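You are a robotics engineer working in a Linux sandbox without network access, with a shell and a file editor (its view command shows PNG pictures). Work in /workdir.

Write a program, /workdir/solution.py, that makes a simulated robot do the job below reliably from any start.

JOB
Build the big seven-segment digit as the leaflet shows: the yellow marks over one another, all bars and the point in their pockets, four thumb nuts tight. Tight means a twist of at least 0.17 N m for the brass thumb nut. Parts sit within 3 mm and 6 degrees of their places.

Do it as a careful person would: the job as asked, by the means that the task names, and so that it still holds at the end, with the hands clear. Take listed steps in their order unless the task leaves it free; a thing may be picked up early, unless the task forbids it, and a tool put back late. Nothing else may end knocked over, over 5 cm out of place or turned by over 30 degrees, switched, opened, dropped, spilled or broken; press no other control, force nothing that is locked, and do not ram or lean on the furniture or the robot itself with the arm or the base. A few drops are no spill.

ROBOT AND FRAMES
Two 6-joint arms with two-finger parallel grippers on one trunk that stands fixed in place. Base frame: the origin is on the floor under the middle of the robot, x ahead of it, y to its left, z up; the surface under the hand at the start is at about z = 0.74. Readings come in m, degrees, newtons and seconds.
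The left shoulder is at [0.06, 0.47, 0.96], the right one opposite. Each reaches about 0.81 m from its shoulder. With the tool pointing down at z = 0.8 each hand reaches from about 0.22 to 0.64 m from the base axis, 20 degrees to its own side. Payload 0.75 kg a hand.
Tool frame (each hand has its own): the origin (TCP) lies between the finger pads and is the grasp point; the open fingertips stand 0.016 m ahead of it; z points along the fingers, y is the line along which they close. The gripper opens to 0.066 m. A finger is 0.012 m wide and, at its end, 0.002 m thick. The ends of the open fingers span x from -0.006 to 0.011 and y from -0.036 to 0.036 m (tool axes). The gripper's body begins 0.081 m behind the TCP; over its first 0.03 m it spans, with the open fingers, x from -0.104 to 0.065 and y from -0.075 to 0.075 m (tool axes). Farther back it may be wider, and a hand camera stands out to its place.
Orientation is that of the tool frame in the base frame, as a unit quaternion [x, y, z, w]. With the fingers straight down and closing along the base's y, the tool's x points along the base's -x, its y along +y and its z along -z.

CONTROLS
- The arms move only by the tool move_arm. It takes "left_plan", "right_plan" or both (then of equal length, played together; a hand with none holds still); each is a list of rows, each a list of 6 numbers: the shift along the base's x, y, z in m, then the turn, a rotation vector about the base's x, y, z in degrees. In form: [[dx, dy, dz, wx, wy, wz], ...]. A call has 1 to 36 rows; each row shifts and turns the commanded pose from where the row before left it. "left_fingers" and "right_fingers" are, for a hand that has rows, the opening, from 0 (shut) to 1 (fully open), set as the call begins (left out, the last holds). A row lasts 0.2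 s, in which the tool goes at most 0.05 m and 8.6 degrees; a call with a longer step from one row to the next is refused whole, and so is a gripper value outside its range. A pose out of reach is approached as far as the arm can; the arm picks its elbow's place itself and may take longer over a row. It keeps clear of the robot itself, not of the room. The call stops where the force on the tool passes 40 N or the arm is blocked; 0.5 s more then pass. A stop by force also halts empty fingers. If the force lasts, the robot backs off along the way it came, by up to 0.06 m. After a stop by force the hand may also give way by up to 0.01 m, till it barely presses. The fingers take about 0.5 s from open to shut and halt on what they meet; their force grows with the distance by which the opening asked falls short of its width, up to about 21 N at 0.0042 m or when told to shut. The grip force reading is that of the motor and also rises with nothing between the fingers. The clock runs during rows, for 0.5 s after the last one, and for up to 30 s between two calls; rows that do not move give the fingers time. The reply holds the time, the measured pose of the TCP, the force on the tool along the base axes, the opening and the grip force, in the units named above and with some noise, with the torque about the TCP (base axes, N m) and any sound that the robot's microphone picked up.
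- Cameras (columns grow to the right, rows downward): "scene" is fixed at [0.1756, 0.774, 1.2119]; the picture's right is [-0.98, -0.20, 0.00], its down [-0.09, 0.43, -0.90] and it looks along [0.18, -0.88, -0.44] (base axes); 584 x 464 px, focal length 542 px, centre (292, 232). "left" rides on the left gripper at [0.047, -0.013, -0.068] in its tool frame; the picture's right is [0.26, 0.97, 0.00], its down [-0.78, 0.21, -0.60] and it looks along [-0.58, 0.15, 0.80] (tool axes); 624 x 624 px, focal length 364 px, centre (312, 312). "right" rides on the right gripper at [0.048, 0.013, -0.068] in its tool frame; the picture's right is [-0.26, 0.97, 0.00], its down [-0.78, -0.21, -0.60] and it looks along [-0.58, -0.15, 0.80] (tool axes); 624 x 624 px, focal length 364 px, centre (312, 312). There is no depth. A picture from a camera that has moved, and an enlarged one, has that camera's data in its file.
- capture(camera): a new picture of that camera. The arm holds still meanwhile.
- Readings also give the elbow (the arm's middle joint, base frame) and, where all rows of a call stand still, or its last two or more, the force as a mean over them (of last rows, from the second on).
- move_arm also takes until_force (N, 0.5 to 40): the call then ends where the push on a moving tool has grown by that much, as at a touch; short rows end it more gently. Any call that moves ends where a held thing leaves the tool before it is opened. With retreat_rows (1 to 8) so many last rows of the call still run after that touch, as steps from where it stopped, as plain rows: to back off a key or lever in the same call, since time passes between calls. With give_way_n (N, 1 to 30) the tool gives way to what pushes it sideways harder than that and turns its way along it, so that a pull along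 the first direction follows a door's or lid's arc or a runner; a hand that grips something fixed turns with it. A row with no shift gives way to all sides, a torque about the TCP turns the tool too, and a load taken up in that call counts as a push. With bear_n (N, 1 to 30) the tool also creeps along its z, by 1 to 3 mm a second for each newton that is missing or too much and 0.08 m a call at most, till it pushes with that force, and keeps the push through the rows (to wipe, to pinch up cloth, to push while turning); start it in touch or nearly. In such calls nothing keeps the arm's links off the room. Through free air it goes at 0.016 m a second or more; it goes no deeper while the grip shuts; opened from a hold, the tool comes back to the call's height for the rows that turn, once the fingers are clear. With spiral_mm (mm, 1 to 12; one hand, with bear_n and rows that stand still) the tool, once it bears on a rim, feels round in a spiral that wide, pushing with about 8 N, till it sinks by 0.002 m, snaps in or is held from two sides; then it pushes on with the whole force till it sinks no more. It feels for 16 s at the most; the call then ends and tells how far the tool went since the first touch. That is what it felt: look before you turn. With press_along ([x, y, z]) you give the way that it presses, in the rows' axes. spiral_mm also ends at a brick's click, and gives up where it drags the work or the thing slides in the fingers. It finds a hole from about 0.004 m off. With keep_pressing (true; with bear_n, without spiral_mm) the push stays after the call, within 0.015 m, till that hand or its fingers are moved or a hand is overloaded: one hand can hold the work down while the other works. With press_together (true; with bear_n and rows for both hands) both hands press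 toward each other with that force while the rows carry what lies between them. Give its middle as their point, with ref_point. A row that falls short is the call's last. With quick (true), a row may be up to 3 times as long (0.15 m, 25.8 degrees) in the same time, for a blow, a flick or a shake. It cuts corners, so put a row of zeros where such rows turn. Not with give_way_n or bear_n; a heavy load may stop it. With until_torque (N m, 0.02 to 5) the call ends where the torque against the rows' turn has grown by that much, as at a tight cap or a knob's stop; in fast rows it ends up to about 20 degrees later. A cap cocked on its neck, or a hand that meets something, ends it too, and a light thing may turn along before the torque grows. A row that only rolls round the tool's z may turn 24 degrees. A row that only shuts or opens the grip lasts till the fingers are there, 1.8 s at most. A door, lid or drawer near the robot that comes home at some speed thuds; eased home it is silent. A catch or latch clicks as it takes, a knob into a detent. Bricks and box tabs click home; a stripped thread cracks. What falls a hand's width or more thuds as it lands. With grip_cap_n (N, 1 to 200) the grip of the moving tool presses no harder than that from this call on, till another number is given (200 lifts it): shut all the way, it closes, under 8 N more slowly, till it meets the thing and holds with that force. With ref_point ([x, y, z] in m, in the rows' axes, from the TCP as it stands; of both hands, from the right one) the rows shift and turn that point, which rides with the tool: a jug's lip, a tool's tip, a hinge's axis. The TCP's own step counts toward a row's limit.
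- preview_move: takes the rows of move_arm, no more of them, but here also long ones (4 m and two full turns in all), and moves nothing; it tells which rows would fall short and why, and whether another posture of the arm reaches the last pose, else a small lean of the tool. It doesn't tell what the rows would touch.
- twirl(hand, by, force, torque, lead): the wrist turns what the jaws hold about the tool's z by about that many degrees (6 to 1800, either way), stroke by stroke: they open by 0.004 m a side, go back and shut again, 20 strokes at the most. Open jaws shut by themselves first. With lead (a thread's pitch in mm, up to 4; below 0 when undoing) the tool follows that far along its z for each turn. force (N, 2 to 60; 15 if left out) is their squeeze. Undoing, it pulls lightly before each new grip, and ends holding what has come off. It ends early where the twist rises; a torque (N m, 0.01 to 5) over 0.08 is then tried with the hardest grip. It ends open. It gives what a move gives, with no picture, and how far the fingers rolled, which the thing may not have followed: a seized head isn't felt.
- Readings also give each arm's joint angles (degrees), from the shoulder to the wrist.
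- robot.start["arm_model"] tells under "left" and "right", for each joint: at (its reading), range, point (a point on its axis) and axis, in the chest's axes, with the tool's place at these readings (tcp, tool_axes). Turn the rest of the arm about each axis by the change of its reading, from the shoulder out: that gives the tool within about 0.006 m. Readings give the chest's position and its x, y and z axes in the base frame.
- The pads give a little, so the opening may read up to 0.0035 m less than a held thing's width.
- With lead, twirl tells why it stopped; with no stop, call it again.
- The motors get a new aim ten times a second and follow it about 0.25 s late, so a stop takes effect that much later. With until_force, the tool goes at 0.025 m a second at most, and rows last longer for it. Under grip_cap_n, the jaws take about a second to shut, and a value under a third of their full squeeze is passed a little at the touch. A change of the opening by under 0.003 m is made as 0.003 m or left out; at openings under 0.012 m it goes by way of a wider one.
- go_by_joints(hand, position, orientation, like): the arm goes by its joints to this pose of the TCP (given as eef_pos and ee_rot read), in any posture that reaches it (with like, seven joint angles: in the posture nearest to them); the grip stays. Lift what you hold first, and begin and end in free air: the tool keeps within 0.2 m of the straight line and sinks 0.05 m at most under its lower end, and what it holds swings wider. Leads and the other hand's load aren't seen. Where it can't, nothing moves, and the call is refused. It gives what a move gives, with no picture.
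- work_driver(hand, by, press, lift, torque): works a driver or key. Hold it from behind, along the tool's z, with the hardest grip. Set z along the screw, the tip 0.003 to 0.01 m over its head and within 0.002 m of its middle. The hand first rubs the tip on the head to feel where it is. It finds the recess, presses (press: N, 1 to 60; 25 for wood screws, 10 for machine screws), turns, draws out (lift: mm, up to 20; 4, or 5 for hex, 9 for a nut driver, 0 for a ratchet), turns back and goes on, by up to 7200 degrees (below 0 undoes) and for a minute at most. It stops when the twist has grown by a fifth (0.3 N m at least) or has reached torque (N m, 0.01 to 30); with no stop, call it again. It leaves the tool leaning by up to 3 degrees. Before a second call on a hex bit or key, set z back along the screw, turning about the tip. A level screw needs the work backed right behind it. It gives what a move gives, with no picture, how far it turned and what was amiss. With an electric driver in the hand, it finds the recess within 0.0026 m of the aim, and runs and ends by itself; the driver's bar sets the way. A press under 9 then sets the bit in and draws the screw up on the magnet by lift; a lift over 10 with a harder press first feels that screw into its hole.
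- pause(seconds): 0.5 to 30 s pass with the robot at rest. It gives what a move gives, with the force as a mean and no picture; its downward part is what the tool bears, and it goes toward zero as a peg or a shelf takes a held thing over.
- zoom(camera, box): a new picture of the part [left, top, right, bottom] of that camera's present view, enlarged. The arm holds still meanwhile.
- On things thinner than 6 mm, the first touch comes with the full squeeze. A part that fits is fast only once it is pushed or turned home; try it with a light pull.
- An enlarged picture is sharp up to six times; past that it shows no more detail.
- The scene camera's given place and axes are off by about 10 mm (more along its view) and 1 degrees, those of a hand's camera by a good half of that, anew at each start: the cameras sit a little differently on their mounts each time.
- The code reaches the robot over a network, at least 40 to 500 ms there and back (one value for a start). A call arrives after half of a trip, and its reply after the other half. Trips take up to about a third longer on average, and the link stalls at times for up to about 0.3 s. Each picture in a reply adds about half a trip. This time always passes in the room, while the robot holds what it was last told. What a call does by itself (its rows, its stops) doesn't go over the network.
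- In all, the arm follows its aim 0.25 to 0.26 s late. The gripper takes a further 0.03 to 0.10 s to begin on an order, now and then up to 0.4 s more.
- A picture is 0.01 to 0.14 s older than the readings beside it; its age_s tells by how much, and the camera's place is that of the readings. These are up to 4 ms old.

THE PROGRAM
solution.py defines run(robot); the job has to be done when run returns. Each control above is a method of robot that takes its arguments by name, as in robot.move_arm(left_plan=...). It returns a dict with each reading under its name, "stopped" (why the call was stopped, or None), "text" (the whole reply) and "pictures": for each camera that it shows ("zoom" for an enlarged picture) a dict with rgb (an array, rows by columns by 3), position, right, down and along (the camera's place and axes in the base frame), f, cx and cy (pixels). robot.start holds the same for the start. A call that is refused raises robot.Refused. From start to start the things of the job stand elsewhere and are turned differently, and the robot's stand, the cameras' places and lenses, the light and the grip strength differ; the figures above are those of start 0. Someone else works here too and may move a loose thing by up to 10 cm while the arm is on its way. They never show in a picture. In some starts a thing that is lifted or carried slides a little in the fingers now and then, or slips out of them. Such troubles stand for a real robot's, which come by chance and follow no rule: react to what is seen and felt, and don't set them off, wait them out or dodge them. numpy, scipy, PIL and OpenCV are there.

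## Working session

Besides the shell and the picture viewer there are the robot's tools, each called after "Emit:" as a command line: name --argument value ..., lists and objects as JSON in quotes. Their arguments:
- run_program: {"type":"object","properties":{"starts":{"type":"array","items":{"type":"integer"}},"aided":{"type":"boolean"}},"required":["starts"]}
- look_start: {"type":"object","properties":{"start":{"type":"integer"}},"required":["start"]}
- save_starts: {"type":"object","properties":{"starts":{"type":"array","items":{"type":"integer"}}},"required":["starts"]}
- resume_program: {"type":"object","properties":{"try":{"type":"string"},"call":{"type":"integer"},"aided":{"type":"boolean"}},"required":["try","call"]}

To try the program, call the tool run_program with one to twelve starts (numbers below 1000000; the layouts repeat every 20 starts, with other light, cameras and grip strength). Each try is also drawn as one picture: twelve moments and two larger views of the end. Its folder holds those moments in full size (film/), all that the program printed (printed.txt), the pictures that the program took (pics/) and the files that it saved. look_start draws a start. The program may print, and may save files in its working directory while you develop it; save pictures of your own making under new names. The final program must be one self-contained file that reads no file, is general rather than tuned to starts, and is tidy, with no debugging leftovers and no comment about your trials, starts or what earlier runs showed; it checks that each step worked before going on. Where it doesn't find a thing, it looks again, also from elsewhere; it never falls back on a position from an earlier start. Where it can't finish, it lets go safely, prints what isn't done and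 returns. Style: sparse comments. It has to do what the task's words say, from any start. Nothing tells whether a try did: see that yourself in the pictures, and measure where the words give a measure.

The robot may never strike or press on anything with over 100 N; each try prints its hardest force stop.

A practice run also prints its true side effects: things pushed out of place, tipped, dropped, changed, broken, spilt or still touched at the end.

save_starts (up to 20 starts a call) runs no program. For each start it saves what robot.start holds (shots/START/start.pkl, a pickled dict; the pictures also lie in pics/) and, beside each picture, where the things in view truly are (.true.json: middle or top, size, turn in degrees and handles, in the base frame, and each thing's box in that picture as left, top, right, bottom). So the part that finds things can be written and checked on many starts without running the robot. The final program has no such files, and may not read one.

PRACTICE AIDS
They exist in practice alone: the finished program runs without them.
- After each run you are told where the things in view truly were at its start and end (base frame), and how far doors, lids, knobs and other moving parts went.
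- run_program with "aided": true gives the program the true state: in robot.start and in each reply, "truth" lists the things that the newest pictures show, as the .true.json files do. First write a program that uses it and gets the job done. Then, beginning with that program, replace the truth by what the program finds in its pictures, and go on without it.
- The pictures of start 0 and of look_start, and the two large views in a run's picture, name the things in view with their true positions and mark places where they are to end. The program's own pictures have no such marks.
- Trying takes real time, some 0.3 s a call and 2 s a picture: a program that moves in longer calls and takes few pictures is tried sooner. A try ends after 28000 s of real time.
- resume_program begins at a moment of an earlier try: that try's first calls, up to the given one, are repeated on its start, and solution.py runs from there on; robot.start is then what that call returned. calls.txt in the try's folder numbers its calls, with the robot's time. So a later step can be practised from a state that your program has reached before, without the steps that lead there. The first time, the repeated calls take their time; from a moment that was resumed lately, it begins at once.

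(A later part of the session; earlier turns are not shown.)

View /workdir/view/a.jpg

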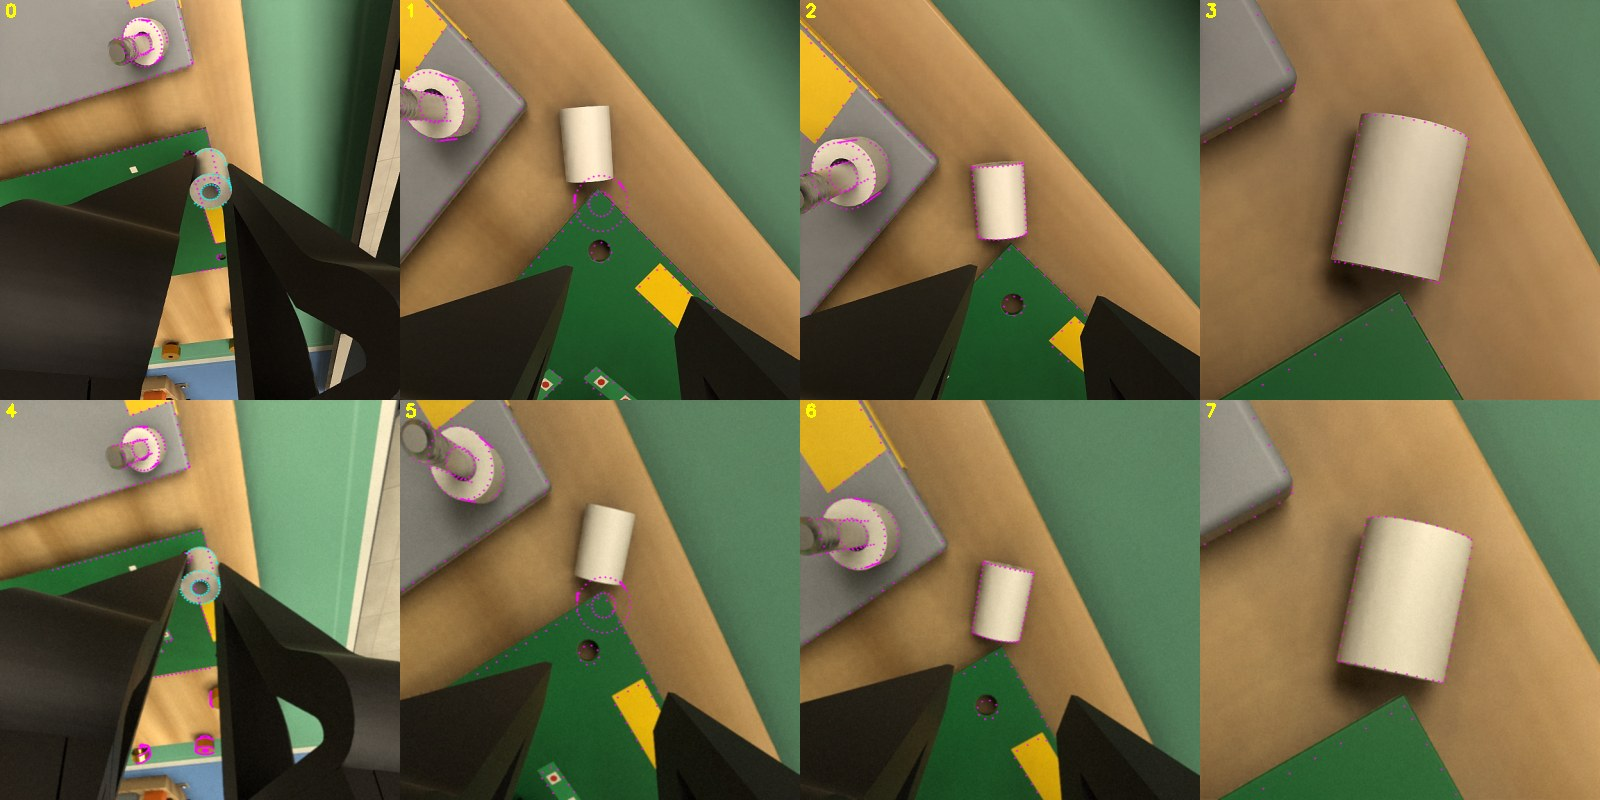

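```bash
cd /workdir && wc -l src/*.py && cat src/a_base.py src/b_arm.py
```

```text
   98 src/a_base.py
  177 src/b_arm.py
  169 src/c_shapes.py
   35 src/d_outline.py
   70 src/e_world.py
  148 src/f_vision.py
   81 src/g_plates.py
  146 src/h_parts.py
  146 src/i_hand.py
  129 src/j_plan.py
  117 src/k_sight.py
   75 src/l_carry.py
 1391 total
"""Builds the big seven-segment digit with two soft arms, guided by the hand cameras."""
import functools
import itertools
import math

import cv2
import numpy as np
from scipy.spatial import ConvexHull
from scipy.spatial.transform import Rotation

MM = 0.001
EX, EY, EZ = np.eye(3)


def unit(v):
    v = np.asarray(v, float)
    return v / np.maximum(np.linalg.norm(v, axis=-1, keepdims=True), 1e-12)


def norm(v):
    return float(np.linalg.norm(v))


def rot(vector):
    return cv2.Rodrigues(np.asarray(vector, float))[0]


def turn(axis, degrees):
    return rot(unit(axis) * np.radians(degrees))


def spin(axis, radians):
    """Rotations about the x, y or z axis (0, 1, 2) for a whole array of angles."""
    first, second = (axis + 1) % 3, (axis + 2) % 3
    result = np.zeros(np.shape(radians) + (3, 3))
    result[..., axis, axis] = 1
    result[..., first, first] = result[..., second, second] = np.cos(radians)
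    result[..., second, first], result[..., first, second] = np.sin(radians), -np.sin(radians)
    return result


def rotvec(matrix):
    return Rotation.from_matrix(matrix[:3, :3]).as_rotvec()


def frame(position=(0, 0, 0), rotation=None):
    pose = np.eye(4)
    pose[:3, 3] = position
    if rotation is not None:
        pose[:3, :3] = rotation
    return pose


def inv(pose):
    return frame(-pose[:3, :3].T @ pose[:3, 3], pose[:3, :3].T)


def apply(pose, points):
    return np.asarray(points, float) @ pose[:3, :3].T + pose[:3, 3]


def moved(poses, shift):
    return frame(shift) @ poses


def nudged(pose, step):
    """The pose shifted by step[:3] and turned about its own origin by step[3:], in the outer axes."""
    return frame(pose[:3, 3] + step[:3], rot(step[3:]) @ pose[:3, :3])


def gap(goal, pose):
    return np.r_[goal[:3, 3] - pose[:3, 3], rotvec(goal[:3, :3] @ pose[:3, :3].T)]


def angle(a, b):
    return float(np.degrees(np.arccos(np.clip(unit(a) @ unit(b), -1, 1))))


def yaw_of(pose):
    return float(np.degrees(np.arctan2(pose[1, 0], pose[0, 0])))


def wrap(degrees, period=360):
    return (degrees + period / 2) % period - period / 2


def tilt_of(pose):
    return angle(pose[:3, 2], EZ)


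def aligning(a, b):
    """The smallest rotation that takes direction a to direction b."""
    axis = np.cross(a, b)
    return turn(axis, angle(a, b)) if norm(axis) > 1e-9 else np.eye(3)


class Trouble(Exception):
    """A step did not work out; the work is looked at again before going on."""


DOWN = np.diag([-1.0, 1.0, -1.0])
LINKS = np.array([[0, 0, 0], [0.05955, 0, 0.3], [0, 0, 0.3], [0, 0, 0], [0, 0, 0], [0, 0, 0.1998]])
LOWEST = np.radians([-170, -100, 26, -170, 15, -170])
HIGHEST = np.radians([170, 66, 170, 170, 122, 170])
PLAY = np.radians([0.27, 0.64, 0.36, 0, 0, 0.42])
FLICK = np.radians([0, 0, 0, 0, 0, 1.3])
SOFTNESS = np.radians([0, 0.15, 0.135, 0.7, 0.35, 0])
WEIGHTS = np.array([7.8, 8.8, 7.8])
FULL_OPENING = 0.066


def pointing(yaw, pitch=0.0, roll=0.0):
    """A tool orientation; a positive pitch leans the fingertips toward the camera's side."""
    return turn(EZ, yaw) @ DOWN @ turn(EY, pitch) @ turn(EX, roll)


def read_pose(reply, side):
    return frame(reply[side + '_eef_pos'], Rotation.from_quat(reply[side + '_ee_rot']).as_matrix())


def camera_pose(picture):
    left, _, right = np.linalg.svd(np.array([picture['right'], picture['down'], picture['along']]).T)
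    return frame(picture['position'], left @ right)


def steps(start, end, pace=1.0):
    """Joint positions on the way to the end, close enough to be rows."""
    swing = np.abs(end - start)
    count = math.ceil(max(swing.sum() / 0.14, swing[:3].sum() / 0.06, 1e-6) / pace)
    return list(np.linspace(start, end, count + 1)[1:])


class Arm:
    """One arm. Poses are true ones: the joints' readings plus their calibrated offsets."""

    def __init__(self, robot, side):
        self.robot, self.side = robot, side
        self.sign = 1 if side == 'left' else -1
        self.shoulder = np.array(robot.start['chest position']).round(3) + [0.06, 0.47 * self.sign, 0]
        self.axes = np.array([-self.sign * EZ, EY, EY, -self.sign * EZ, EY, -self.sign * EZ])
        self.offset, self.shift, self.bias = np.zeros(6), np.zeros(3), np.zeros(6)
        self.stopped, self.synced = None, False
        self.take(robot.start)
        self.command = self.q - self.sag(self.q)
        self.aim = self.forward(self.command)
        self.nominal_mount = inv(self.forward(self.q)) @ camera_pose(robot.start['pictures'][side])
        self.mount = self.nominal_mount

    def chain(self, q):
        point, rotation, points, axes = self.shoulder, np.eye(3), [], []
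        for axis, link, amount in zip(self.axes, LINKS, q):
            points.append(point)
            axes.append(rotation @ axis)
            rotation = rotation @ rot(axis * amount)
            point = point + rotation @ link
        return frame(point, rotation), np.array(points), np.array(axes)

    def forward(self, q):
        return self.chain(q)[0]

    def jacobian(self, q, at=np.zeros(3)):
        pose, points, axes = self.chain(q)
        return np.c_[np.cross(axes, apply(pose, at) - points), axes].T

    def solve(self, poses):
        """The joint readings that put the tool at each pose; not numbers where it is out of reach."""
        x, y, z = np.moveaxis(poses[..., :3, 3] - LINKS[5, 2] * poses[..., :3, 2] - self.shoulder - self.shift, -1, 0)
        upper, fore, skew = norm(LINKS[1]), LINKS[2, 2], math.atan2(LINKS[1, 0], LINKS[1, 2])
        cosine = np.clip((x * x + y * y + z * z - upper ** 2 - fore ** 2) / (2 * upper * fore), -1, 1)
        bend, heading = np.arccos(cosine), np.arctan2(y, x)
        lean = np.arctan2(np.hypot(x, y), z) - np.arctan2(fore * np.sin(bend), upper + fore * cosine)
        wrist = np.swapaxes(spin(2, heading) @ spin(1, lean + bend), -1, -2) @ poses[..., :3, :3]
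        q = np.stack([-self.sign * heading, lean - skew, bend + skew,
                      -self.sign * np.arctan2(wrist[..., 1, 2], wrist[..., 0, 2]),
                      np.arccos(np.clip(wrist[..., 2, 2], -1, 1)),
                      -self.sign * np.arctan2(wrist[..., 2, 1], -wrist[..., 2, 0])], -1) - self.offset
        return np.where(((q > LOWEST) & (q < HIGHEST)).all(-1, keepdims=True), q, np.nan)

    def pose_at(self, q):
        return moved(self.forward(q + self.offset), self.shift)

    @property
    def pose(self):
        return self.pose_at(self.q)

    def refined(self, q, measured, spread):
        """The joints near q that best explain a measured tool pose."""
        weights = np.r_[np.full(3, 1e4), np.full(3, 1 / spread)]
        system = np.r_[self.jacobian(q) * weights[:, None], np.eye(6) * 2e3]
        wanted = np.r_[gap(measured, self.forward(q)) * weights, np.zeros(6)]
        return q + np.linalg.lstsq(system, wanted, rcond=None)[0]

    def take(self, reply):
        rounded = np.radians(np.delete(reply[self.side + '_joint angles'], 2))
        self.q = self.refined(rounded, read_pose(reply, self.side), 7e-4)
        self.width = reply[self.side + '_gripper_width']
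        self.force = np.array(reply[self.side + '_force'])
        self.torque = np.array(reply[self.side + '_torque'])

    def sag(self, q):
        """How far each joint hangs from its command."""
        pose, points, axes = self.chain(q)
        centres = [(points[1] + points[2]) / 2, (points[2] + points[4]) / 2, apply(pose, -0.11 * EZ)]
        torques = [sum(weight * np.cross(EZ, centre - points[joint]) @ axes[joint]
                       for weight, centre, last in zip(WEIGHTS, centres, (1, 3, 5)) if joint <= last) for joint in range(6)]
        return SOFTNESS * torques + self.bias

    def synchronise(self):
        """Sets the commanded pose outright, so that it is known exactly."""
        pose = self.forward(self.command)
        try:
            self.take(self.robot.go_by_joints(
                hand=self.side, position=pose[:3, 3].tolist(), orientation=Rotation.from_matrix(pose[:3, :3]).as_quat().tolist(),
                like=np.insert(np.degrees(self.command), 2, 0).tolist()))
            self.aim, self.synced = pose, True
        except self.robot.Refused:
            pass

    def row_to(self, pose):
        """The next row, in the robot's own resolution, so that rounding does not add up."""
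        step = gap(pose, self.aim)
        row = np.r_[step[:3].round(4), np.degrees(step[3:]).round(2)]
        self.aim = nudged(self.aim, np.r_[row[:3], np.radians(row[3:])])
        return row

    def send(self, commands, **options):
        """Plays joint commands as rows; tells whether they all ran."""
        for first in range(0, len(commands), 36):
            plan = np.array([self.row_to(self.forward(q)) for q in commands[first:first + 36]])
            reply = self.robot.move_arm(**{self.side + '_plan': plan.tolist()}, **options)
            self.take(reply)
            self.command, self.stopped = commands[first + len(plan) - 1], reply['stopped']
            note(side=self.side, q=self.q, c=self.command, sag=self.sag(self.q))  #dbg
            if self.stopped or np.abs(self.q - self.command).max() > np.radians(9):
                self.command, self.synced = self.q - self.sag(self.q), False
                self.aim = self.forward(self.command)
                return False
        return True

    def through(self, waypoints, pace=1.0, **options):
        """Goes through these joint positions, with the sag and the joints' play taken up."""
        commands = [self.command]
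        for before, q in zip([self.q, *waypoints], waypoints):
            commands += steps(commands[-1], q - self.sag(q) + PLAY * np.clip((q - before) / np.radians(0.1), -1, 1), pace)
        return self.send(commands[1:] + commands[-1:], **options)

    def nudge(self, error, at, levers, push=0.0, care=1.0, touching=False):
        """One step that takes the tool's point `at` through this error.

        Joints that stick land only roughly, so they are held in the middle of their play unless they are needed.
        Small turns are only followed along with a larger one, hence the flick of the last joint.
        """
        weights = np.r_[1, 1, 0.6, levers]
        jacobian = self.jacobian(self.q + self.offset, at) * weights[:, None]
        scatter = (care * np.radians([0.1, 0.05, 0.13, 0, 0, 0]) * np.linalg.norm(jacobian, axis=0)) ** 2
        best = None
        for turning, shoulder, elbow in itertools.product((0, 1), repeat=3):
            free = np.array([turning, shoulder or push > 0, elbow, 1, 1, 1])
            change = np.linalg.lstsq(np.r_[jacobian * free, np.eye(6) * 0.01], np.r_[error * weights, np.zeros(6)], rcond=None)[0]
            cost = norm(jacobian @ change - error * weights) ** 2 + scatter @ free
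            if best is None or cost < best[0]:
                best = cost, change, np.r_[(np.sign(change) * free)[:5], 1]
        _, change, way = best
        if push > 0:
            change[1], way[1] = max(change[1], 0) + push / np.hypot(*(self.pose[:2, 3] - self.shoulder[:2])), 1
        command = self.q + change - self.sag(self.q) + PLAY * way
        done = self.send(steps(self.command, command - FLICK) + [command])
        if done and not touching:
            self.bias[3:5] += 0.25 * (self.q - self.command - self.sag(self.q))[3:5]
        return done

    def fingers(self, opening, **options):
        fraction = float(np.clip(opening / FULL_OPENING, 0, 1))
        rest = np.where(PLAY > 0, self.q - self.sag(self.q), self.command)
        self.send([rest] * 2, **{self.side + '_fingers': fraction}, **options)
```

```bash
cd /workdir && cat src/c_shapes.py src/d_outline.py src/e_world.py
```

```text
GOLD, RED, GREEN, PALE, DARK, ANY = range(6)


def box(x0, x1, y0, y1):
    return np.array([(x0, y0), (x1, y0), (x1, y1), (x0, y1)], float)


def oblong(x, y, length, width):
    return box(x - length / 2, x + length / 2, y - width / 2, y + width / 2)


def circle(x, y, radius, sides=32):
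    turns = (np.arange(sides) + 0.5) * 2 * np.pi / sides
    return np.c_[x + radius * np.cos(turns), y + radius * np.sin(turns)]


def raised(outline, z):
    return np.c_[outline, np.full(len(outline), z)] * MM


def hull_planes(points):
    planes = ConvexHull(points).equations
    return planes[np.unique(planes.round(6), axis=0, return_index=True)[1]]


def moved_planes(pose, planes):
    normals = planes[:, :3] @ pose[:3, :3].T
    return np.c_[normals, planes[:, 3] - normals @ pose[:3, 3]]


class Shape:
    """A thing's model, given in millimetres: edges to look for, and convex solids that take up room."""

    def __init__(self, name, paint, step):
        self.name, self.paint, self.step = name, paint, step * MM
        self.solids, self.hulls, self.rows = [], [], []

    def edge(self, start, end, faces, inward, paint, kind):
        count = max(1, round(norm(end - start) / self.step))
        for share in (np.arange(count) + 0.5) / count:
            self.rows.append(np.r_[start + (end - start) * share, unit(end - start), *faces, inward, paint, kind])

    def sides(self, outline, z):
        ring = raised(outline, z)
        return [(a, b, unit(np.cross(b - a, EZ))) for a, b in zip(ring, np.roll(ring, -1, 0))]

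    def solid(self, points):
        self.hulls.append(points)
        self.solids.append(hull_planes(points))

    def prism(self, outline, low, high, paint=None, rims=(True, True), creases=False):
        """An upright block. Its edges count on the thing's outline, and the top rim everywhere."""
        paint = self.paint if paint is None else paint
        self.solid(np.r_[raised(outline, low), raised(outline, high)])
        for z, face, wanted in zip((low, high), (-EZ, EZ), rims):
            for a, b, out in self.sides(outline, z) if wanted else ():
                self.edge(a, b, (face, out), -face - out, paint, creases)
        sides = self.sides(outline, low)
        for (a, _, out), (_, _, before) in zip(sides, sides[-1:] + sides):
            self.edge(a, a + EZ * (high - low) * MM, (before, out), -before - out, paint, 0)

    def patch(self, outline, z, paint, face=EZ):
        """A painted area on a face, or with paint ANY the rim of a hole."""
        for a, b, out in self.sides(outline, z):
            self.edge(a, b, (face, face), -out, paint, 2)

    def finish(self, face=()):
        table = np.array(self.rows)
        self.points, self.tangents, self.face_a, self.face_b, self.inward = np.split(table[:, :15], 5, axis=1)
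        self.paints, self.kinds = table[:, 15:].T.astype(int)
        self.corners = np.concatenate(self.hulls)
        self.mark = self.points[self.paints == GOLD].mean(0) if GOLD in self.paints else None
        self.middle = (self.corners.min(0) + self.corners.max(0)) / 2
        self.height = self.corners[:, 2].max()
        self.radius = np.linalg.norm(self.corners - self.middle, axis=1).max()
        cloud = np.concatenate([self.points, *face])
        self.cloud = cloud[np.unique((cloud / self.step / 1.3).round(), axis=0, return_index=True)[1]]
        self.top = self.hulls[0][:, 2].max()
        return self


STUDS = np.array([(x, y, 0) for x in (92, -92) for y in (48, -48)]) * MM
CROSS_BARS = [(56, 0), (0, 0), (-56, 0)]
UPRIGHT_BARS = [(28, 28), (28, -28), (-28, 28), (-28, -28)]
POINT_PLACE = (-56, -48)
CHIP_X = -34


def plate_face(z, windows=False):
    grid = np.array(list(itertools.product(range(-100, 101, 8), range(-56, 57, 8))))
    return [raised(grid[~(windows & (np.abs(np.abs(grid) - (28, 0)) < 18).all(1))], z)]


def segments(length, width):
    return ([oblong(x, y, width, length) for x, y in CROSS_BARS]
            + [oblong(x, y, length, width) for x, y in UPRIGHT_BARS])


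def base_shape():
    shape = Shape('base', PALE, 4)
    shape.prism(oblong(0, 0, 215.2, 123), 2, 11.4, creases=True)
    shape.patch(box(-107, -87.9, -35.1, 35.1), 12.5, GOLD)
    for x, y, _ in STUDS / MM:
        shape.prism(circle(x, y, 2.9, 16), 12, 68, ANY, rims=(False, False))
    return shape.finish(plate_face(12))


def board_shape():
    shape = Shape('lamp board', GREEN, 4)
    shape.prism(oblong(0, 0, 211.8, 123.8), 1, 2.4)
    shape.prism(oblong(CHIP_X, 0, 14, 26), 2.4, 15, DARK)
    shape.patch(box(-103.2, -90.8, -30.2, 30.2), 2.8, GOLD)
    for outline in segments(38.5, 7.1):
        shape.patch(outline, 2.8, ANY)
    for x, y, _ in STUDS / MM:
        shape.patch(circle(x, y, 3.6, 8), 2.4, ANY)
    return shape.finish(plate_face(2.4))


def reflector_shape():
    shape = Shape('reflector', DARK, 4)
    shape.prism(oblong(0, 0, 211.8, 123.9), 0.5, 10)
    shape.patch(box(-103.2, -90.8, -30.2, 30.2), 10.4, GOLD)
    for outline in segments(38.7, 12.7) + [oblong(x, 0, 34, 34) for x in (-28, 28)]:
        shape.patch(outline, 10, ANY)
    shape.patch(circle(*POINT_PLACE, 5.4, 12), 10, ANY)
    for x, y, _ in STUDS / MM:
        shape.prism(circle(x, y, 9, 16), 10, 20.1, rims=(False, True))
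        shape.patch(circle(x, y, 3.5, 8), 20.1, ANY)
    return shape.finish(plate_face(10, windows=True))


def spacer_shape():
    shape = Shape('spacer', PALE, 1.5)
    shape.prism(circle(0, 0, 7.5), 0, 20, creases=True)
    shape.patch(circle(0, 0, 3.35, 20), 20, ANY)
    shape.patch(circle(0, 0, 3.35, 20), 0, ANY, -EZ)
    return shape.finish()


def nut_shape():
    shape = Shape('nut', GOLD, 1.5)
    shape.prism(circle(0, 0, 12.5, 12), 5, 15, creases=True)
    shape.prism(circle(0, 0, 6.5, 20), 0, 5, rims=(True, False))
    shape.patch(circle(0, 0, 3.3, 28), 15, ANY)
    shape.patch(circle(0, 0, 3.3, 28), 0, ANY, -EZ)
    return shape.finish()


def bar_shape():
    shape = Shape('bar', RED, 2)
    head = np.array([(-26, 0), (-19, -7), (19, -7), (26, 0), (19, 7), (-19, 7)]) * (0.993, 0.98)
    shape.prism(head, 10, 21.8, creases=True)
    shape.prism(oblong(0, 0, 38, 12), 1, 10, rims=(True, False), creases=True)
    return shape.finish()


def point_shape():
    shape = Shape('point', RED, 1.5)
    shape.prism(circle(0, 0, 7), 10, 21.8, creases=True)
    shape.prism(circle(0, 0, 5), 1, 10, rims=(True, False), creases=True)
    return shape.finish()


BASE, BOARD, REFLECTOR = base_shape(), board_shape(), reflector_shape()
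SPACER, NUT, BAR, POINT = spacer_shape(), nut_shape(), bar_shape(), point_shape()
PLATES = (BASE, BOARD, REFLECTOR)


def block(x0, x1, y0, y1, z0, z1):
    return np.r_[raised(box(x0, x1, y0, y1), z0), raised(box(x0, x1, y0, y1), z1)]


BLADE = [(-3.5, 0, 16), (7.5, 0, 16), (-3.5, 2, 16), (7.5, 2, 16), (19, 5, -36), (19, 24, -36),
         (-27, 6, -48), (-27, 27, -48), (-27, 7, -60), (-27, 28, -60), (19, 7, -60), (19, 28, -60)]
KNUCKLE = [(x, y, z) for x, z in ((17, -33), (28, -43), (28, -54), (20, -81), (-20, -81), (-20, -33)) for y in (6, 28)]
HOUSING = [block(-22, 22, -75, 75, -107, -81), block(22, 65, -30, 30, -97, -70),
           block(-104, 30, -25, 25, -142, -98), block(-40, 40, -45, 45, -240, -107)]
FINGERTIP = np.array([2, 0, 16]) * MM


def finger_hulls(opening):
    return [(np.array(part) * MM + EY * opening / 2) * (1, side, 1) for part in (BLADE, KNUCKLE) for side in (1, -1)]


@functools.lru_cache(None)
def finger_solids(opening):
    return [hull_planes(hull) for hull in finger_hulls(opening)]


class Outline:
    """The room that a hand and its load take up, in the tool's frame, with a margin around each piece."""

    def __init__(self, opening, load=()):
        hulls = [*finger_hulls(opening), *HOUSING, *load]
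        margins = np.array([0, 0, 3, 3] + [7] * len(HOUSING) + [0] * len(load)) * MM
        solids = [hull_planes(hull) - (0, 0, 0, margin) for hull, margin in zip(hulls, margins)]
        self.planes, self.firsts = np.concatenate(solids), np.cumsum([0] + [len(solid) for solid in solids[:-1]])
        self.corners, self.margins = np.concatenate(hulls), np.repeat(margins, [len(hull) for hull in hulls])

    def distance(self, points):
        return np.maximum.reduceat(points @ self.planes[:, :3].T + self.planes[:, 3], self.firsts, axis=1).min()


TABLE, TRAY = 0.740, 0.749
TRAY_HALF = np.array([135, 380]) * MM
TRAY_RIM = np.array([a + (b - a) * share for a, b in itertools.pairwise(raised(box(-135, 135, -380, 380), 0)[[0, 1, 2, 3, 0]])
                     for share in np.linspace(0, 1, 120)])
PLATE_HALF = np.array([107, 62]) * MM


class Thing:
    def __init__(self, shape, pose):
        self.shape, self.pose, self.seat, self.doubts = shape, pose, None, 0

    @property
    def middle(self):
        return apply(self.pose, self.shape.middle)

    @property
    def solids(self):
        return [moved_planes(self.pose, planes) for planes in self.shape.solids]


class World:
    """Where the things lie, as last seen. A thing with a seat is built in, and moves with the base."""

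    def __init__(self):
        self.things = []

    def all(self, *shapes):
        return [thing for thing in self.things if thing.shape in shapes]

    def loose(self, *shapes):
        return [thing for thing in self.all(*shapes) if thing.seat is None]

    @property
    def base(self):
        return self.all(BASE)[0].pose

    def put_base(self, pose):
        for thing in self.things:
            if thing.seat is not None:
                thing.pose = pose @ thing.seat

    def floor(self, points, plates=True):
        """The height of the table, tray or plate under these points."""
        local = apply(inv(self.base), points)
        level = np.where((np.abs(local[..., :2]) < TRAY_HALF).all(-1), TRAY, TABLE)
        for plate in self.all(*PLATES) if plates else ():
            local = apply(inv(plate.pose), points)
            top = points[..., 2] - (local[..., 2] - plate.shape.top) / max(plate.pose[2, 2], 0.5)
            level = np.where((np.abs(local[..., :2]) < PLATE_HALF).all(-1), np.maximum(level, top), level)
        return level

    def solids(self, *but):
        return [solid for thing in self.things if thing not in but for solid in thing.solids]

    def gauge(self, outline, *but):
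        """A function that tells how much room a hand has at a pose: to the things, the table and the leaflet."""
        clouds = [apply(thing.pose, thing.shape.cloud) for thing in self.things if thing not in but]
        cloud, to_base = np.concatenate([apply(self.base, TRAY_RIM), *clouds]), inv(self.base)

        def room(pose):
            corners = apply(pose, outline.corners)
            x, y, z = apply(to_base, corners).T
            leaflet = np.max([0.137 + 0.37 * z - 0.93 * x, np.abs(y - 0.09) - 0.26, z - 0.28], axis=0)
            neighbours = np.maximum(0.49 - y, z - 0.07)
            free = np.min([leaflet, neighbours, corners[:, 2] - self.floor(corners, False)], axis=0) - outline.margins
            near = cloud[((cloud > corners.min(0) - 0.03) & (cloud < corners.max(0) + 0.03)).all(1)]
            return min(free.min(), outline.distance(apply(inv(pose), near)) if len(near) else 0.03)
        return room
```

```bash
cd /workdir && cat src/i_hand.py src/j_plan.py
```

```text
LEVERS = (0.05, 0.05, 0.02)


def valid(q):
    return np.isfinite(q).all(-1)


@functools.lru_cache(None)
def orientations(yaws, pitches, rolls=(0,)):
    return np.array([frame(rotation=pointing(*angles)) for angles in itertools.product(yaws, pitches, rolls)])


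class Hand(Arm):
    """An arm with its camera and its load, moving among the things of the world."""

    def __init__(self, robot, side, world):
        super().__init__(robot, side)
        self.world, self.lens = world, robot.start['pictures'][side]
        self.held, self.grip, self.parked = None, None, False

    def placed(self, data, q=None, width=None):
        """The picture with its camera at the place that the calibration gives."""
        q = self.refined(self.q, camera_pose(data) @ inv(self.nominal_mount), 2e-4) if q is None else q
        tool, width = self.pose_at(q), self.width if width is None else width
        picture = Picture(data, tool @ self.mount, [moved_planes(tool, planes) for planes in finger_solids(round(width, 4))])
        picture.q, picture.data, picture.tool, picture.width = q, data, tool, width
        return picture

    def snap(self, middle=None, radius=0.0):
        """A picture; with a middle, an enlarged one of what lies within the radius."""
        whole = self.placed(self.lens, self.q)
        half = 1e3 if middle is None else max(52, radius * whole.focal / max(whole.local(middle)[2], 0.01))
        if half > 0.4 * whole.size.min():
            data = self.robot.capture(camera=self.side)['pictures'][self.side]
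        else:
            pixel = np.clip(whole.project(middle), half, whole.size - half)
            data = self.robot.zoom(camera=self.side, box=np.r_[pixel - half, pixel + half].round().astype(int).tolist())['pictures']['zoom']
        note(side=self.side, q=self.q, width=self.width, things=describe(self.world), held=self.held and (self.held.shape.name, self.grip))  #dbg
        return self.placed(data)

    def outline(self):
        load = []
        if self.held:
            (x0, y0, z0), (x1, y1, z1) = self.held.shape.corners.min(0) / MM, self.held.shape.corners.max(0) / MM
            load = [apply(self.grip, block(x0, x1, y0, y1, z0, z1))]
        return Outline(self.width, load)

    def travel(self, q):
        """Goes to these joint positions on the lowest path that is free."""
        room = self.world.gauge(self.outline(), self.held) if self.world.things else lambda pose: 1
        needed = min(0.018, room(self.pose) - 2 * MM, room(self.pose_at(q)) - 2 * MM)
        detours = [[end - np.radians(lift) * np.eye(6)[1] for end in (self.q, q)] for lift in (0, 4, 8, 13, 20)]
        tucked = [np.r_[end[0], np.radians([-8, 98]), end[3:]] for end in (self.q, q)]
        best = None
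        for stops in detours + [[detours[2][0], *tucked, detours[2][1]]]:
            path = [self.q, *stops, q]
            least = min(room(self.pose_at(between)) for a, b in itertools.pairwise(path)
                        for between in np.linspace(a, b, 2 + int(np.abs(b - a) @ (40, 40, 30, 15, 15, 9))))
            if best is None or least > best[0]:
                best = least, [b for a, b in itertools.pairwise(path) if norm(b - a) > 1e-6]
            if least > needed:
                break
        if best[0] < min(needed, 0.004):
            raise Trouble('no free path for the ' + self.side + ' hand')
        self.parked = False
        if best[1] and not self.through(best[1], 0.75 if self.held else 1):
            raise Trouble('the ' + self.side + ' arm was stopped on its way')

    def park(self):
        if not self.parked:
            self.travel(self.solve(frame((0.25, 0.45 * self.sign, 1.0), pointing(0))))
            self.parked = True
        if not self.synced:
            self.synchronise()

    def straight(self, shift, pace=1.0):
        """Goes in a straight line, as far as the arm reaches."""
        count = math.ceil(norm(shift) / (0.008 * pace))
        path = self.solve(np.array([moved(self.pose, shift * (i + 1) / count) for i in range(count)]))
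        path = list(itertools.takewhile(valid, path))
        return bool(path) and self.through(path) and len(path) == count

    def viewpoints(self, target, distance, turned):
        """Joint positions from which the camera sees the target past the fingers, and how obliquely."""
        sight = unit([-0.29, 0.075 * self.sign, 0.95])
        poses = moved(turned @ frame(-self.mount[:3, 3] - distance * sight), target)
        q, oblique = self.solve(poses), np.degrees(np.arccos(-turned[:, 2, :3] @ sight))
        keep = valid(q) & (q[:, 2] > 0.55) & (np.abs(q[:, 5]) < 2.7) & (oblique < 44)
        return q[keep], oblique[keep]

    def look(self, target, distance, radius=None, unlike=None):
        """A picture of the target from above, or None; with `unlike`, from another side than that eye's."""
        q, oblique = self.viewpoints(target, distance, orientations(range(-180, 180, 15), range(-40, 41, 10), (-15, 0, 15)))
        cost = np.abs(q - self.q) @ (1, 1, 1, 0.6, 0.6, 0.3) + (oblique / 20) ** 2
        if unlike is not None:
            cost += [8 * ramp(angle((self.pose_at(one) @ self.mount)[:3, 3] - target, unlike - target), 35, 10) for one in q]
        room = self.world.gauge(self.outline(), self.held)
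        for one in q[np.argsort(cost)[:60]]:
            if room(self.pose_at(one)) > 0.015:
                self.travel(one)
                return self.snap() if radius is None else self.snap(target, radius)
        return None

    def error(self, goal, at):
        return gap(goal @ frame(at), self.pose @ frame(at))

    def height(self, goal, at):
        return -self.error(goal, at)[2]

    def sink(self, goal, at, height, tolerance, levers=LEVERS, touching=False):
        """Lowers the tool's point `at` along the goal's vertical, to this height over it; False if it is held up."""
        push = 0.0
        for step in range(45):
            error = self.error(goal, at)
            above, aside = -error[2] - height, norm(error[:2]) + levers[2] * abs(error[5]) / 2
            note(err=error.copy(), lag=push, phase='touch' if touching else 'sink')  #dbg
            if above < 0.8 * MM and (aside < tolerance + step * 3e-5 or above < -2 * MM):
                return True
            feed = np.clip((0.9 if touching else 0.6) * above, 1.5 * MM, 15 * MM)
            feed *= above > 0.8 * MM and aside < tolerance + 0.2 * above + step * 3e-5
            care = 1 if above < 0.012 else 0.4
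            if not self.nudge(np.r_[error[:2], -feed, error[3:]], at, levers, push * (feed > 0), care, touching):
                return False
            progress = self.error(goal, at)[2] - error[2]
            if feed and progress < 0.5 * feed and (self.force[2] > 6 or push > 3.5 * MM):
                note(err=self.error(goal, at), lag=push, phase='held')  #dbg
                return False
            if feed:
                push = push + MM if progress < 0.5 * feed else max(0.0, push - 0.5 * progress)
        return False

    def pass_rim(self, goal, at, height, depth, spread, levers):
        """Gets the load past a rim that it may meet at this height, by setting it down at one spot after another."""
        for attempt in range(18):
            aim = moved(goal, turn(EZ, 137.5 * attempt) @ EX * spread * math.sqrt(max(attempt - 1, 0)))
            self.sink(aim, at, height + 2 * MM, 0.7 * MM, levers)
            if self.sink(aim, at, height - depth, 3 * MM, levers, True):
                return True
            error = self.error(aim, at)
            if -error[2] < height - 2.2 * MM:
                return True
            self.nudge(np.r_[error[:2], 3 * MM, error[3:]], at, levers, touching=True)
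            print(f'[{(-error[2] - height) * 1e3:.1f} {error[0] * 1e3:.1f},{error[1] * 1e3:.1f}]', end='')  #dbg
        return False


HOVER = 0.05
AROUND = range(0, 360, 30)
# Per shape: the point between the pads, the headings along which they close, the width, and a surcharge.
GRIPS = {
    SPACER: [((0, 0, 10), AROUND, 15, 0)],
    NUT: [((0, 0, 9.5), AROUND, 24.1, 0)],
    POINT: [((0, 0, 16.5), AROUND, 14, 0)],
    BAR: [((0, 0, 16.5), (90, 270), 14, 0), ((9, 0, 16.5), (90, 270), 14, 1), ((-9, 0, 16.5), (90, 270), 14, 1),
          ((0, 0, 16), (0, 180), 52, 5)],
    BOARD: [((CHIP_X, 0, 9), (0, 180), 14, 0), ((CHIP_X, 0, 9), (90, 270), 26, 5)],
    REFLECTOR: [((0, 0, 5.5), (0, 180), 22, 0)],
}


@functools.lru_cache(None)
def grasps(shape):
    """All tool poses on a shape, in its frame, with their widths and surcharges."""
    rows = [(frame(np.array(point) * MM, pointing(heading - 90, pitch)) @ frame(EZ * 2.5 * MM - FINGERTIP), width * MM, extra)
            for point, headings, width, extra in GRIPS[shape] for heading in headings for pitch in np.arange(-180, 180, 7.5)]
    return tuple(np.array(column) for column in zip(*rows))


def strain(hand, poses, rise=HOVER):
    """How awkward these tool poses are for a hand; infinite where it cannot come down to them."""
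    cost = np.full(poses.shape[:-2], np.inf)
    steep = poses[..., 2, 2] < -0.59
    q, above = hand.solve(poses[steep]), hand.solve(moved(poses[steep], EZ * rise))
    edge = np.degrees(np.minimum(np.minimum(q, above) - LOWEST, HIGHEST - np.maximum(q, above)))
    tilt = np.degrees(np.arccos(np.clip(-poses[steep][:, 2, 2], -1, 1)))
    total = (tilt / 32) ** 2 + (np.clip(1 - edge / (10, 10, 26, 20, 12, 15), 0, 1) ** 2).sum(1) * 3
    cost[steep] = np.where(edge.min(1) > 3, total, np.inf)
    return cost


class Plan:
    def __init__(self, cost, hand, grasp, width, goal):
        self.cost, self.hand, self.grasp, self.width, self.goal = cost, hand, grasp, width, goal


def plan_carry(hands, world, thing, goals, surcharges, rise):
    """The easiest way for one hand to take a thing to one of the goals without touching anything else, or None."""
    poses, widths, extras = grasps(thing.shape)
    options = []
    for number, hand in enumerate(hands):
        pick = strain(hand, thing.pose @ poses) + extras
        usable = np.flatnonzero(np.isfinite(pick))
        total = pick[usable] + strain(hand, goals[:, None] @ poses[usable], rise) + surcharges[:, None]
        goal, grasp = np.nonzero(np.isfinite(total))
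        options.append(np.c_[total[goal, grasp], np.full(len(goal), number), usable[grasp], goal])
    options = np.concatenate(options)
    gauges, known, best = {}, {}, None

    def crowding(pose, width, *but):
        key = (pose.round(4) + 0.0).tobytes(), width, but
        if key not in known:
            if key[1:] not in gauges:
                gauges[key[1:]] = world.gauge(Outline(min(width + 0.011, FULL_OPENING)), *but)
            room = gauges[key[1:]](moved(pose, EZ * 2.5 * MM))
            known[key] = ramp(room, 5 * MM, 2.5 * MM) if room > 2.5 * MM else np.inf
        return known[key]

    for cost, *indices in options[np.argsort(options[:, 0])[:30000]]:
        if (best and cost >= best.cost) or len(known) > 900:
            break
        number, grasp, goal = map(int, indices)
        cost += crowding(thing.pose @ poses[grasp], widths[grasp])
        cost += crowding(goals[goal] @ poses[grasp], widths[grasp], thing) if np.isfinite(cost) else 0
        if cost < (best.cost if best else np.inf):
            best = Plan(cost, hands[number], poses[grasp], widths[grasp], goals[goal])
    return best


def effort(hands, shape, starts, goals, rise):
    """For each start, the least strain of carrying a shape on to a goal."""
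    poses, _, extras = grasps(shape)
    least = np.full(len(starts), np.inf)
    for hand in hands:
        place = strain(hand, goals[:, None] @ poses, rise).min(0) + extras
        usable = np.isfinite(place)
        if usable.any():
            least = np.minimum(least, (strain(hand, starts[:, None] @ poses[usable]) + place[usable]).min(1))
    return least


def turned(pose, yaws):
    return np.array([pose @ frame(rotation=turn(EZ, yaw)) for yaw in yaws])


def variants(shape, pose):
    """The poses in which a shape looks the same as in this one."""
    if shape in PLATES:
        return pose[None]
    poses = turned(pose, (0, 180) if shape is BAR else range(0, 360, 15))
    return np.r_[poses, poses @ frame(EZ * shape.height, turn(EY, 180))] if shape is SPACER else poses


def resting_places(world, thing):
    """Free places where a thing can be set down to be gripped anew."""
    if thing.shape in PLATES:
        side = 1 if thing.shape is BOARD else -1
        return turned(world.base @ frame((0, 0.155 * side, 0.008 * (side > 0))), (0, 180))
    spots = [(x, y) for x in (-105, -40, 0, 40, 105) for y in (0, *range(95, 360, 40), *range(-95, -300, -40))]
    spots = apply(world.base, raised(np.array(spots), 0))
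    spots[:, 2] = world.floor(spots)
    others = np.concatenate([apply(other.pose, other.shape.cloud) for other in world.things if other is not thing])
    on_plate = world.all(BASE)[0].shape.top + 0.002 if len(world.loose(BOARD)) else 0.002
    free = [spot for spot in spots if spot[2] < TRAY + on_plate
            and np.linalg.norm((others[others[:, 2] > spot[2] + 0.003] - spot)[:, :2], axis=1).min() > thing.shape.radius + 0.014]
    free.sort(key=lambda spot: norm(spot - thing.middle) + 1.3 * norm(spot - world.base[:3, 3]))
    rotations = [np.eye(3)] if tilt_of(thing.pose) < 120 or thing.shape in (SPACER, NUT) else [turn(EX, 90)]
    return np.array([resting(thing.shape, turn(EZ, yaw) @ rotation, spot, spot[2])
                     for spot in free[:24] for rotation in rotations for yaw in AROUND]).reshape(-1, 4, 4)


def plan_next(hands, world, thing, goal, rise):
    """The next leg of a thing's way to its goal; `final` tells whether it ends there."""
    goals = variants(thing.shape, goal)
    direct = plan_carry(hands, world, thing, goals, np.zeros(len(goals)), rise)
    relay, places = None, resting_places(world, thing) if not direct or direct.cost > 3.5 else []
    if len(places):
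        onward = np.minimum(effort(hands, thing.shape, places, goals, rise), 30 if tilt_of(thing.pose) > 120 else np.inf)
        relay = plan_carry(hands, world, thing, places, 2.5 + onward, HOVER)
    plan = min(filter(None, (direct, relay)), key=lambda plan: plan.cost, default=None)
    if plan is None:
        raise Trouble('no hand can bring the ' + thing.shape.name + ' to its place')
    plan.final = plan is direct
    return plan
```

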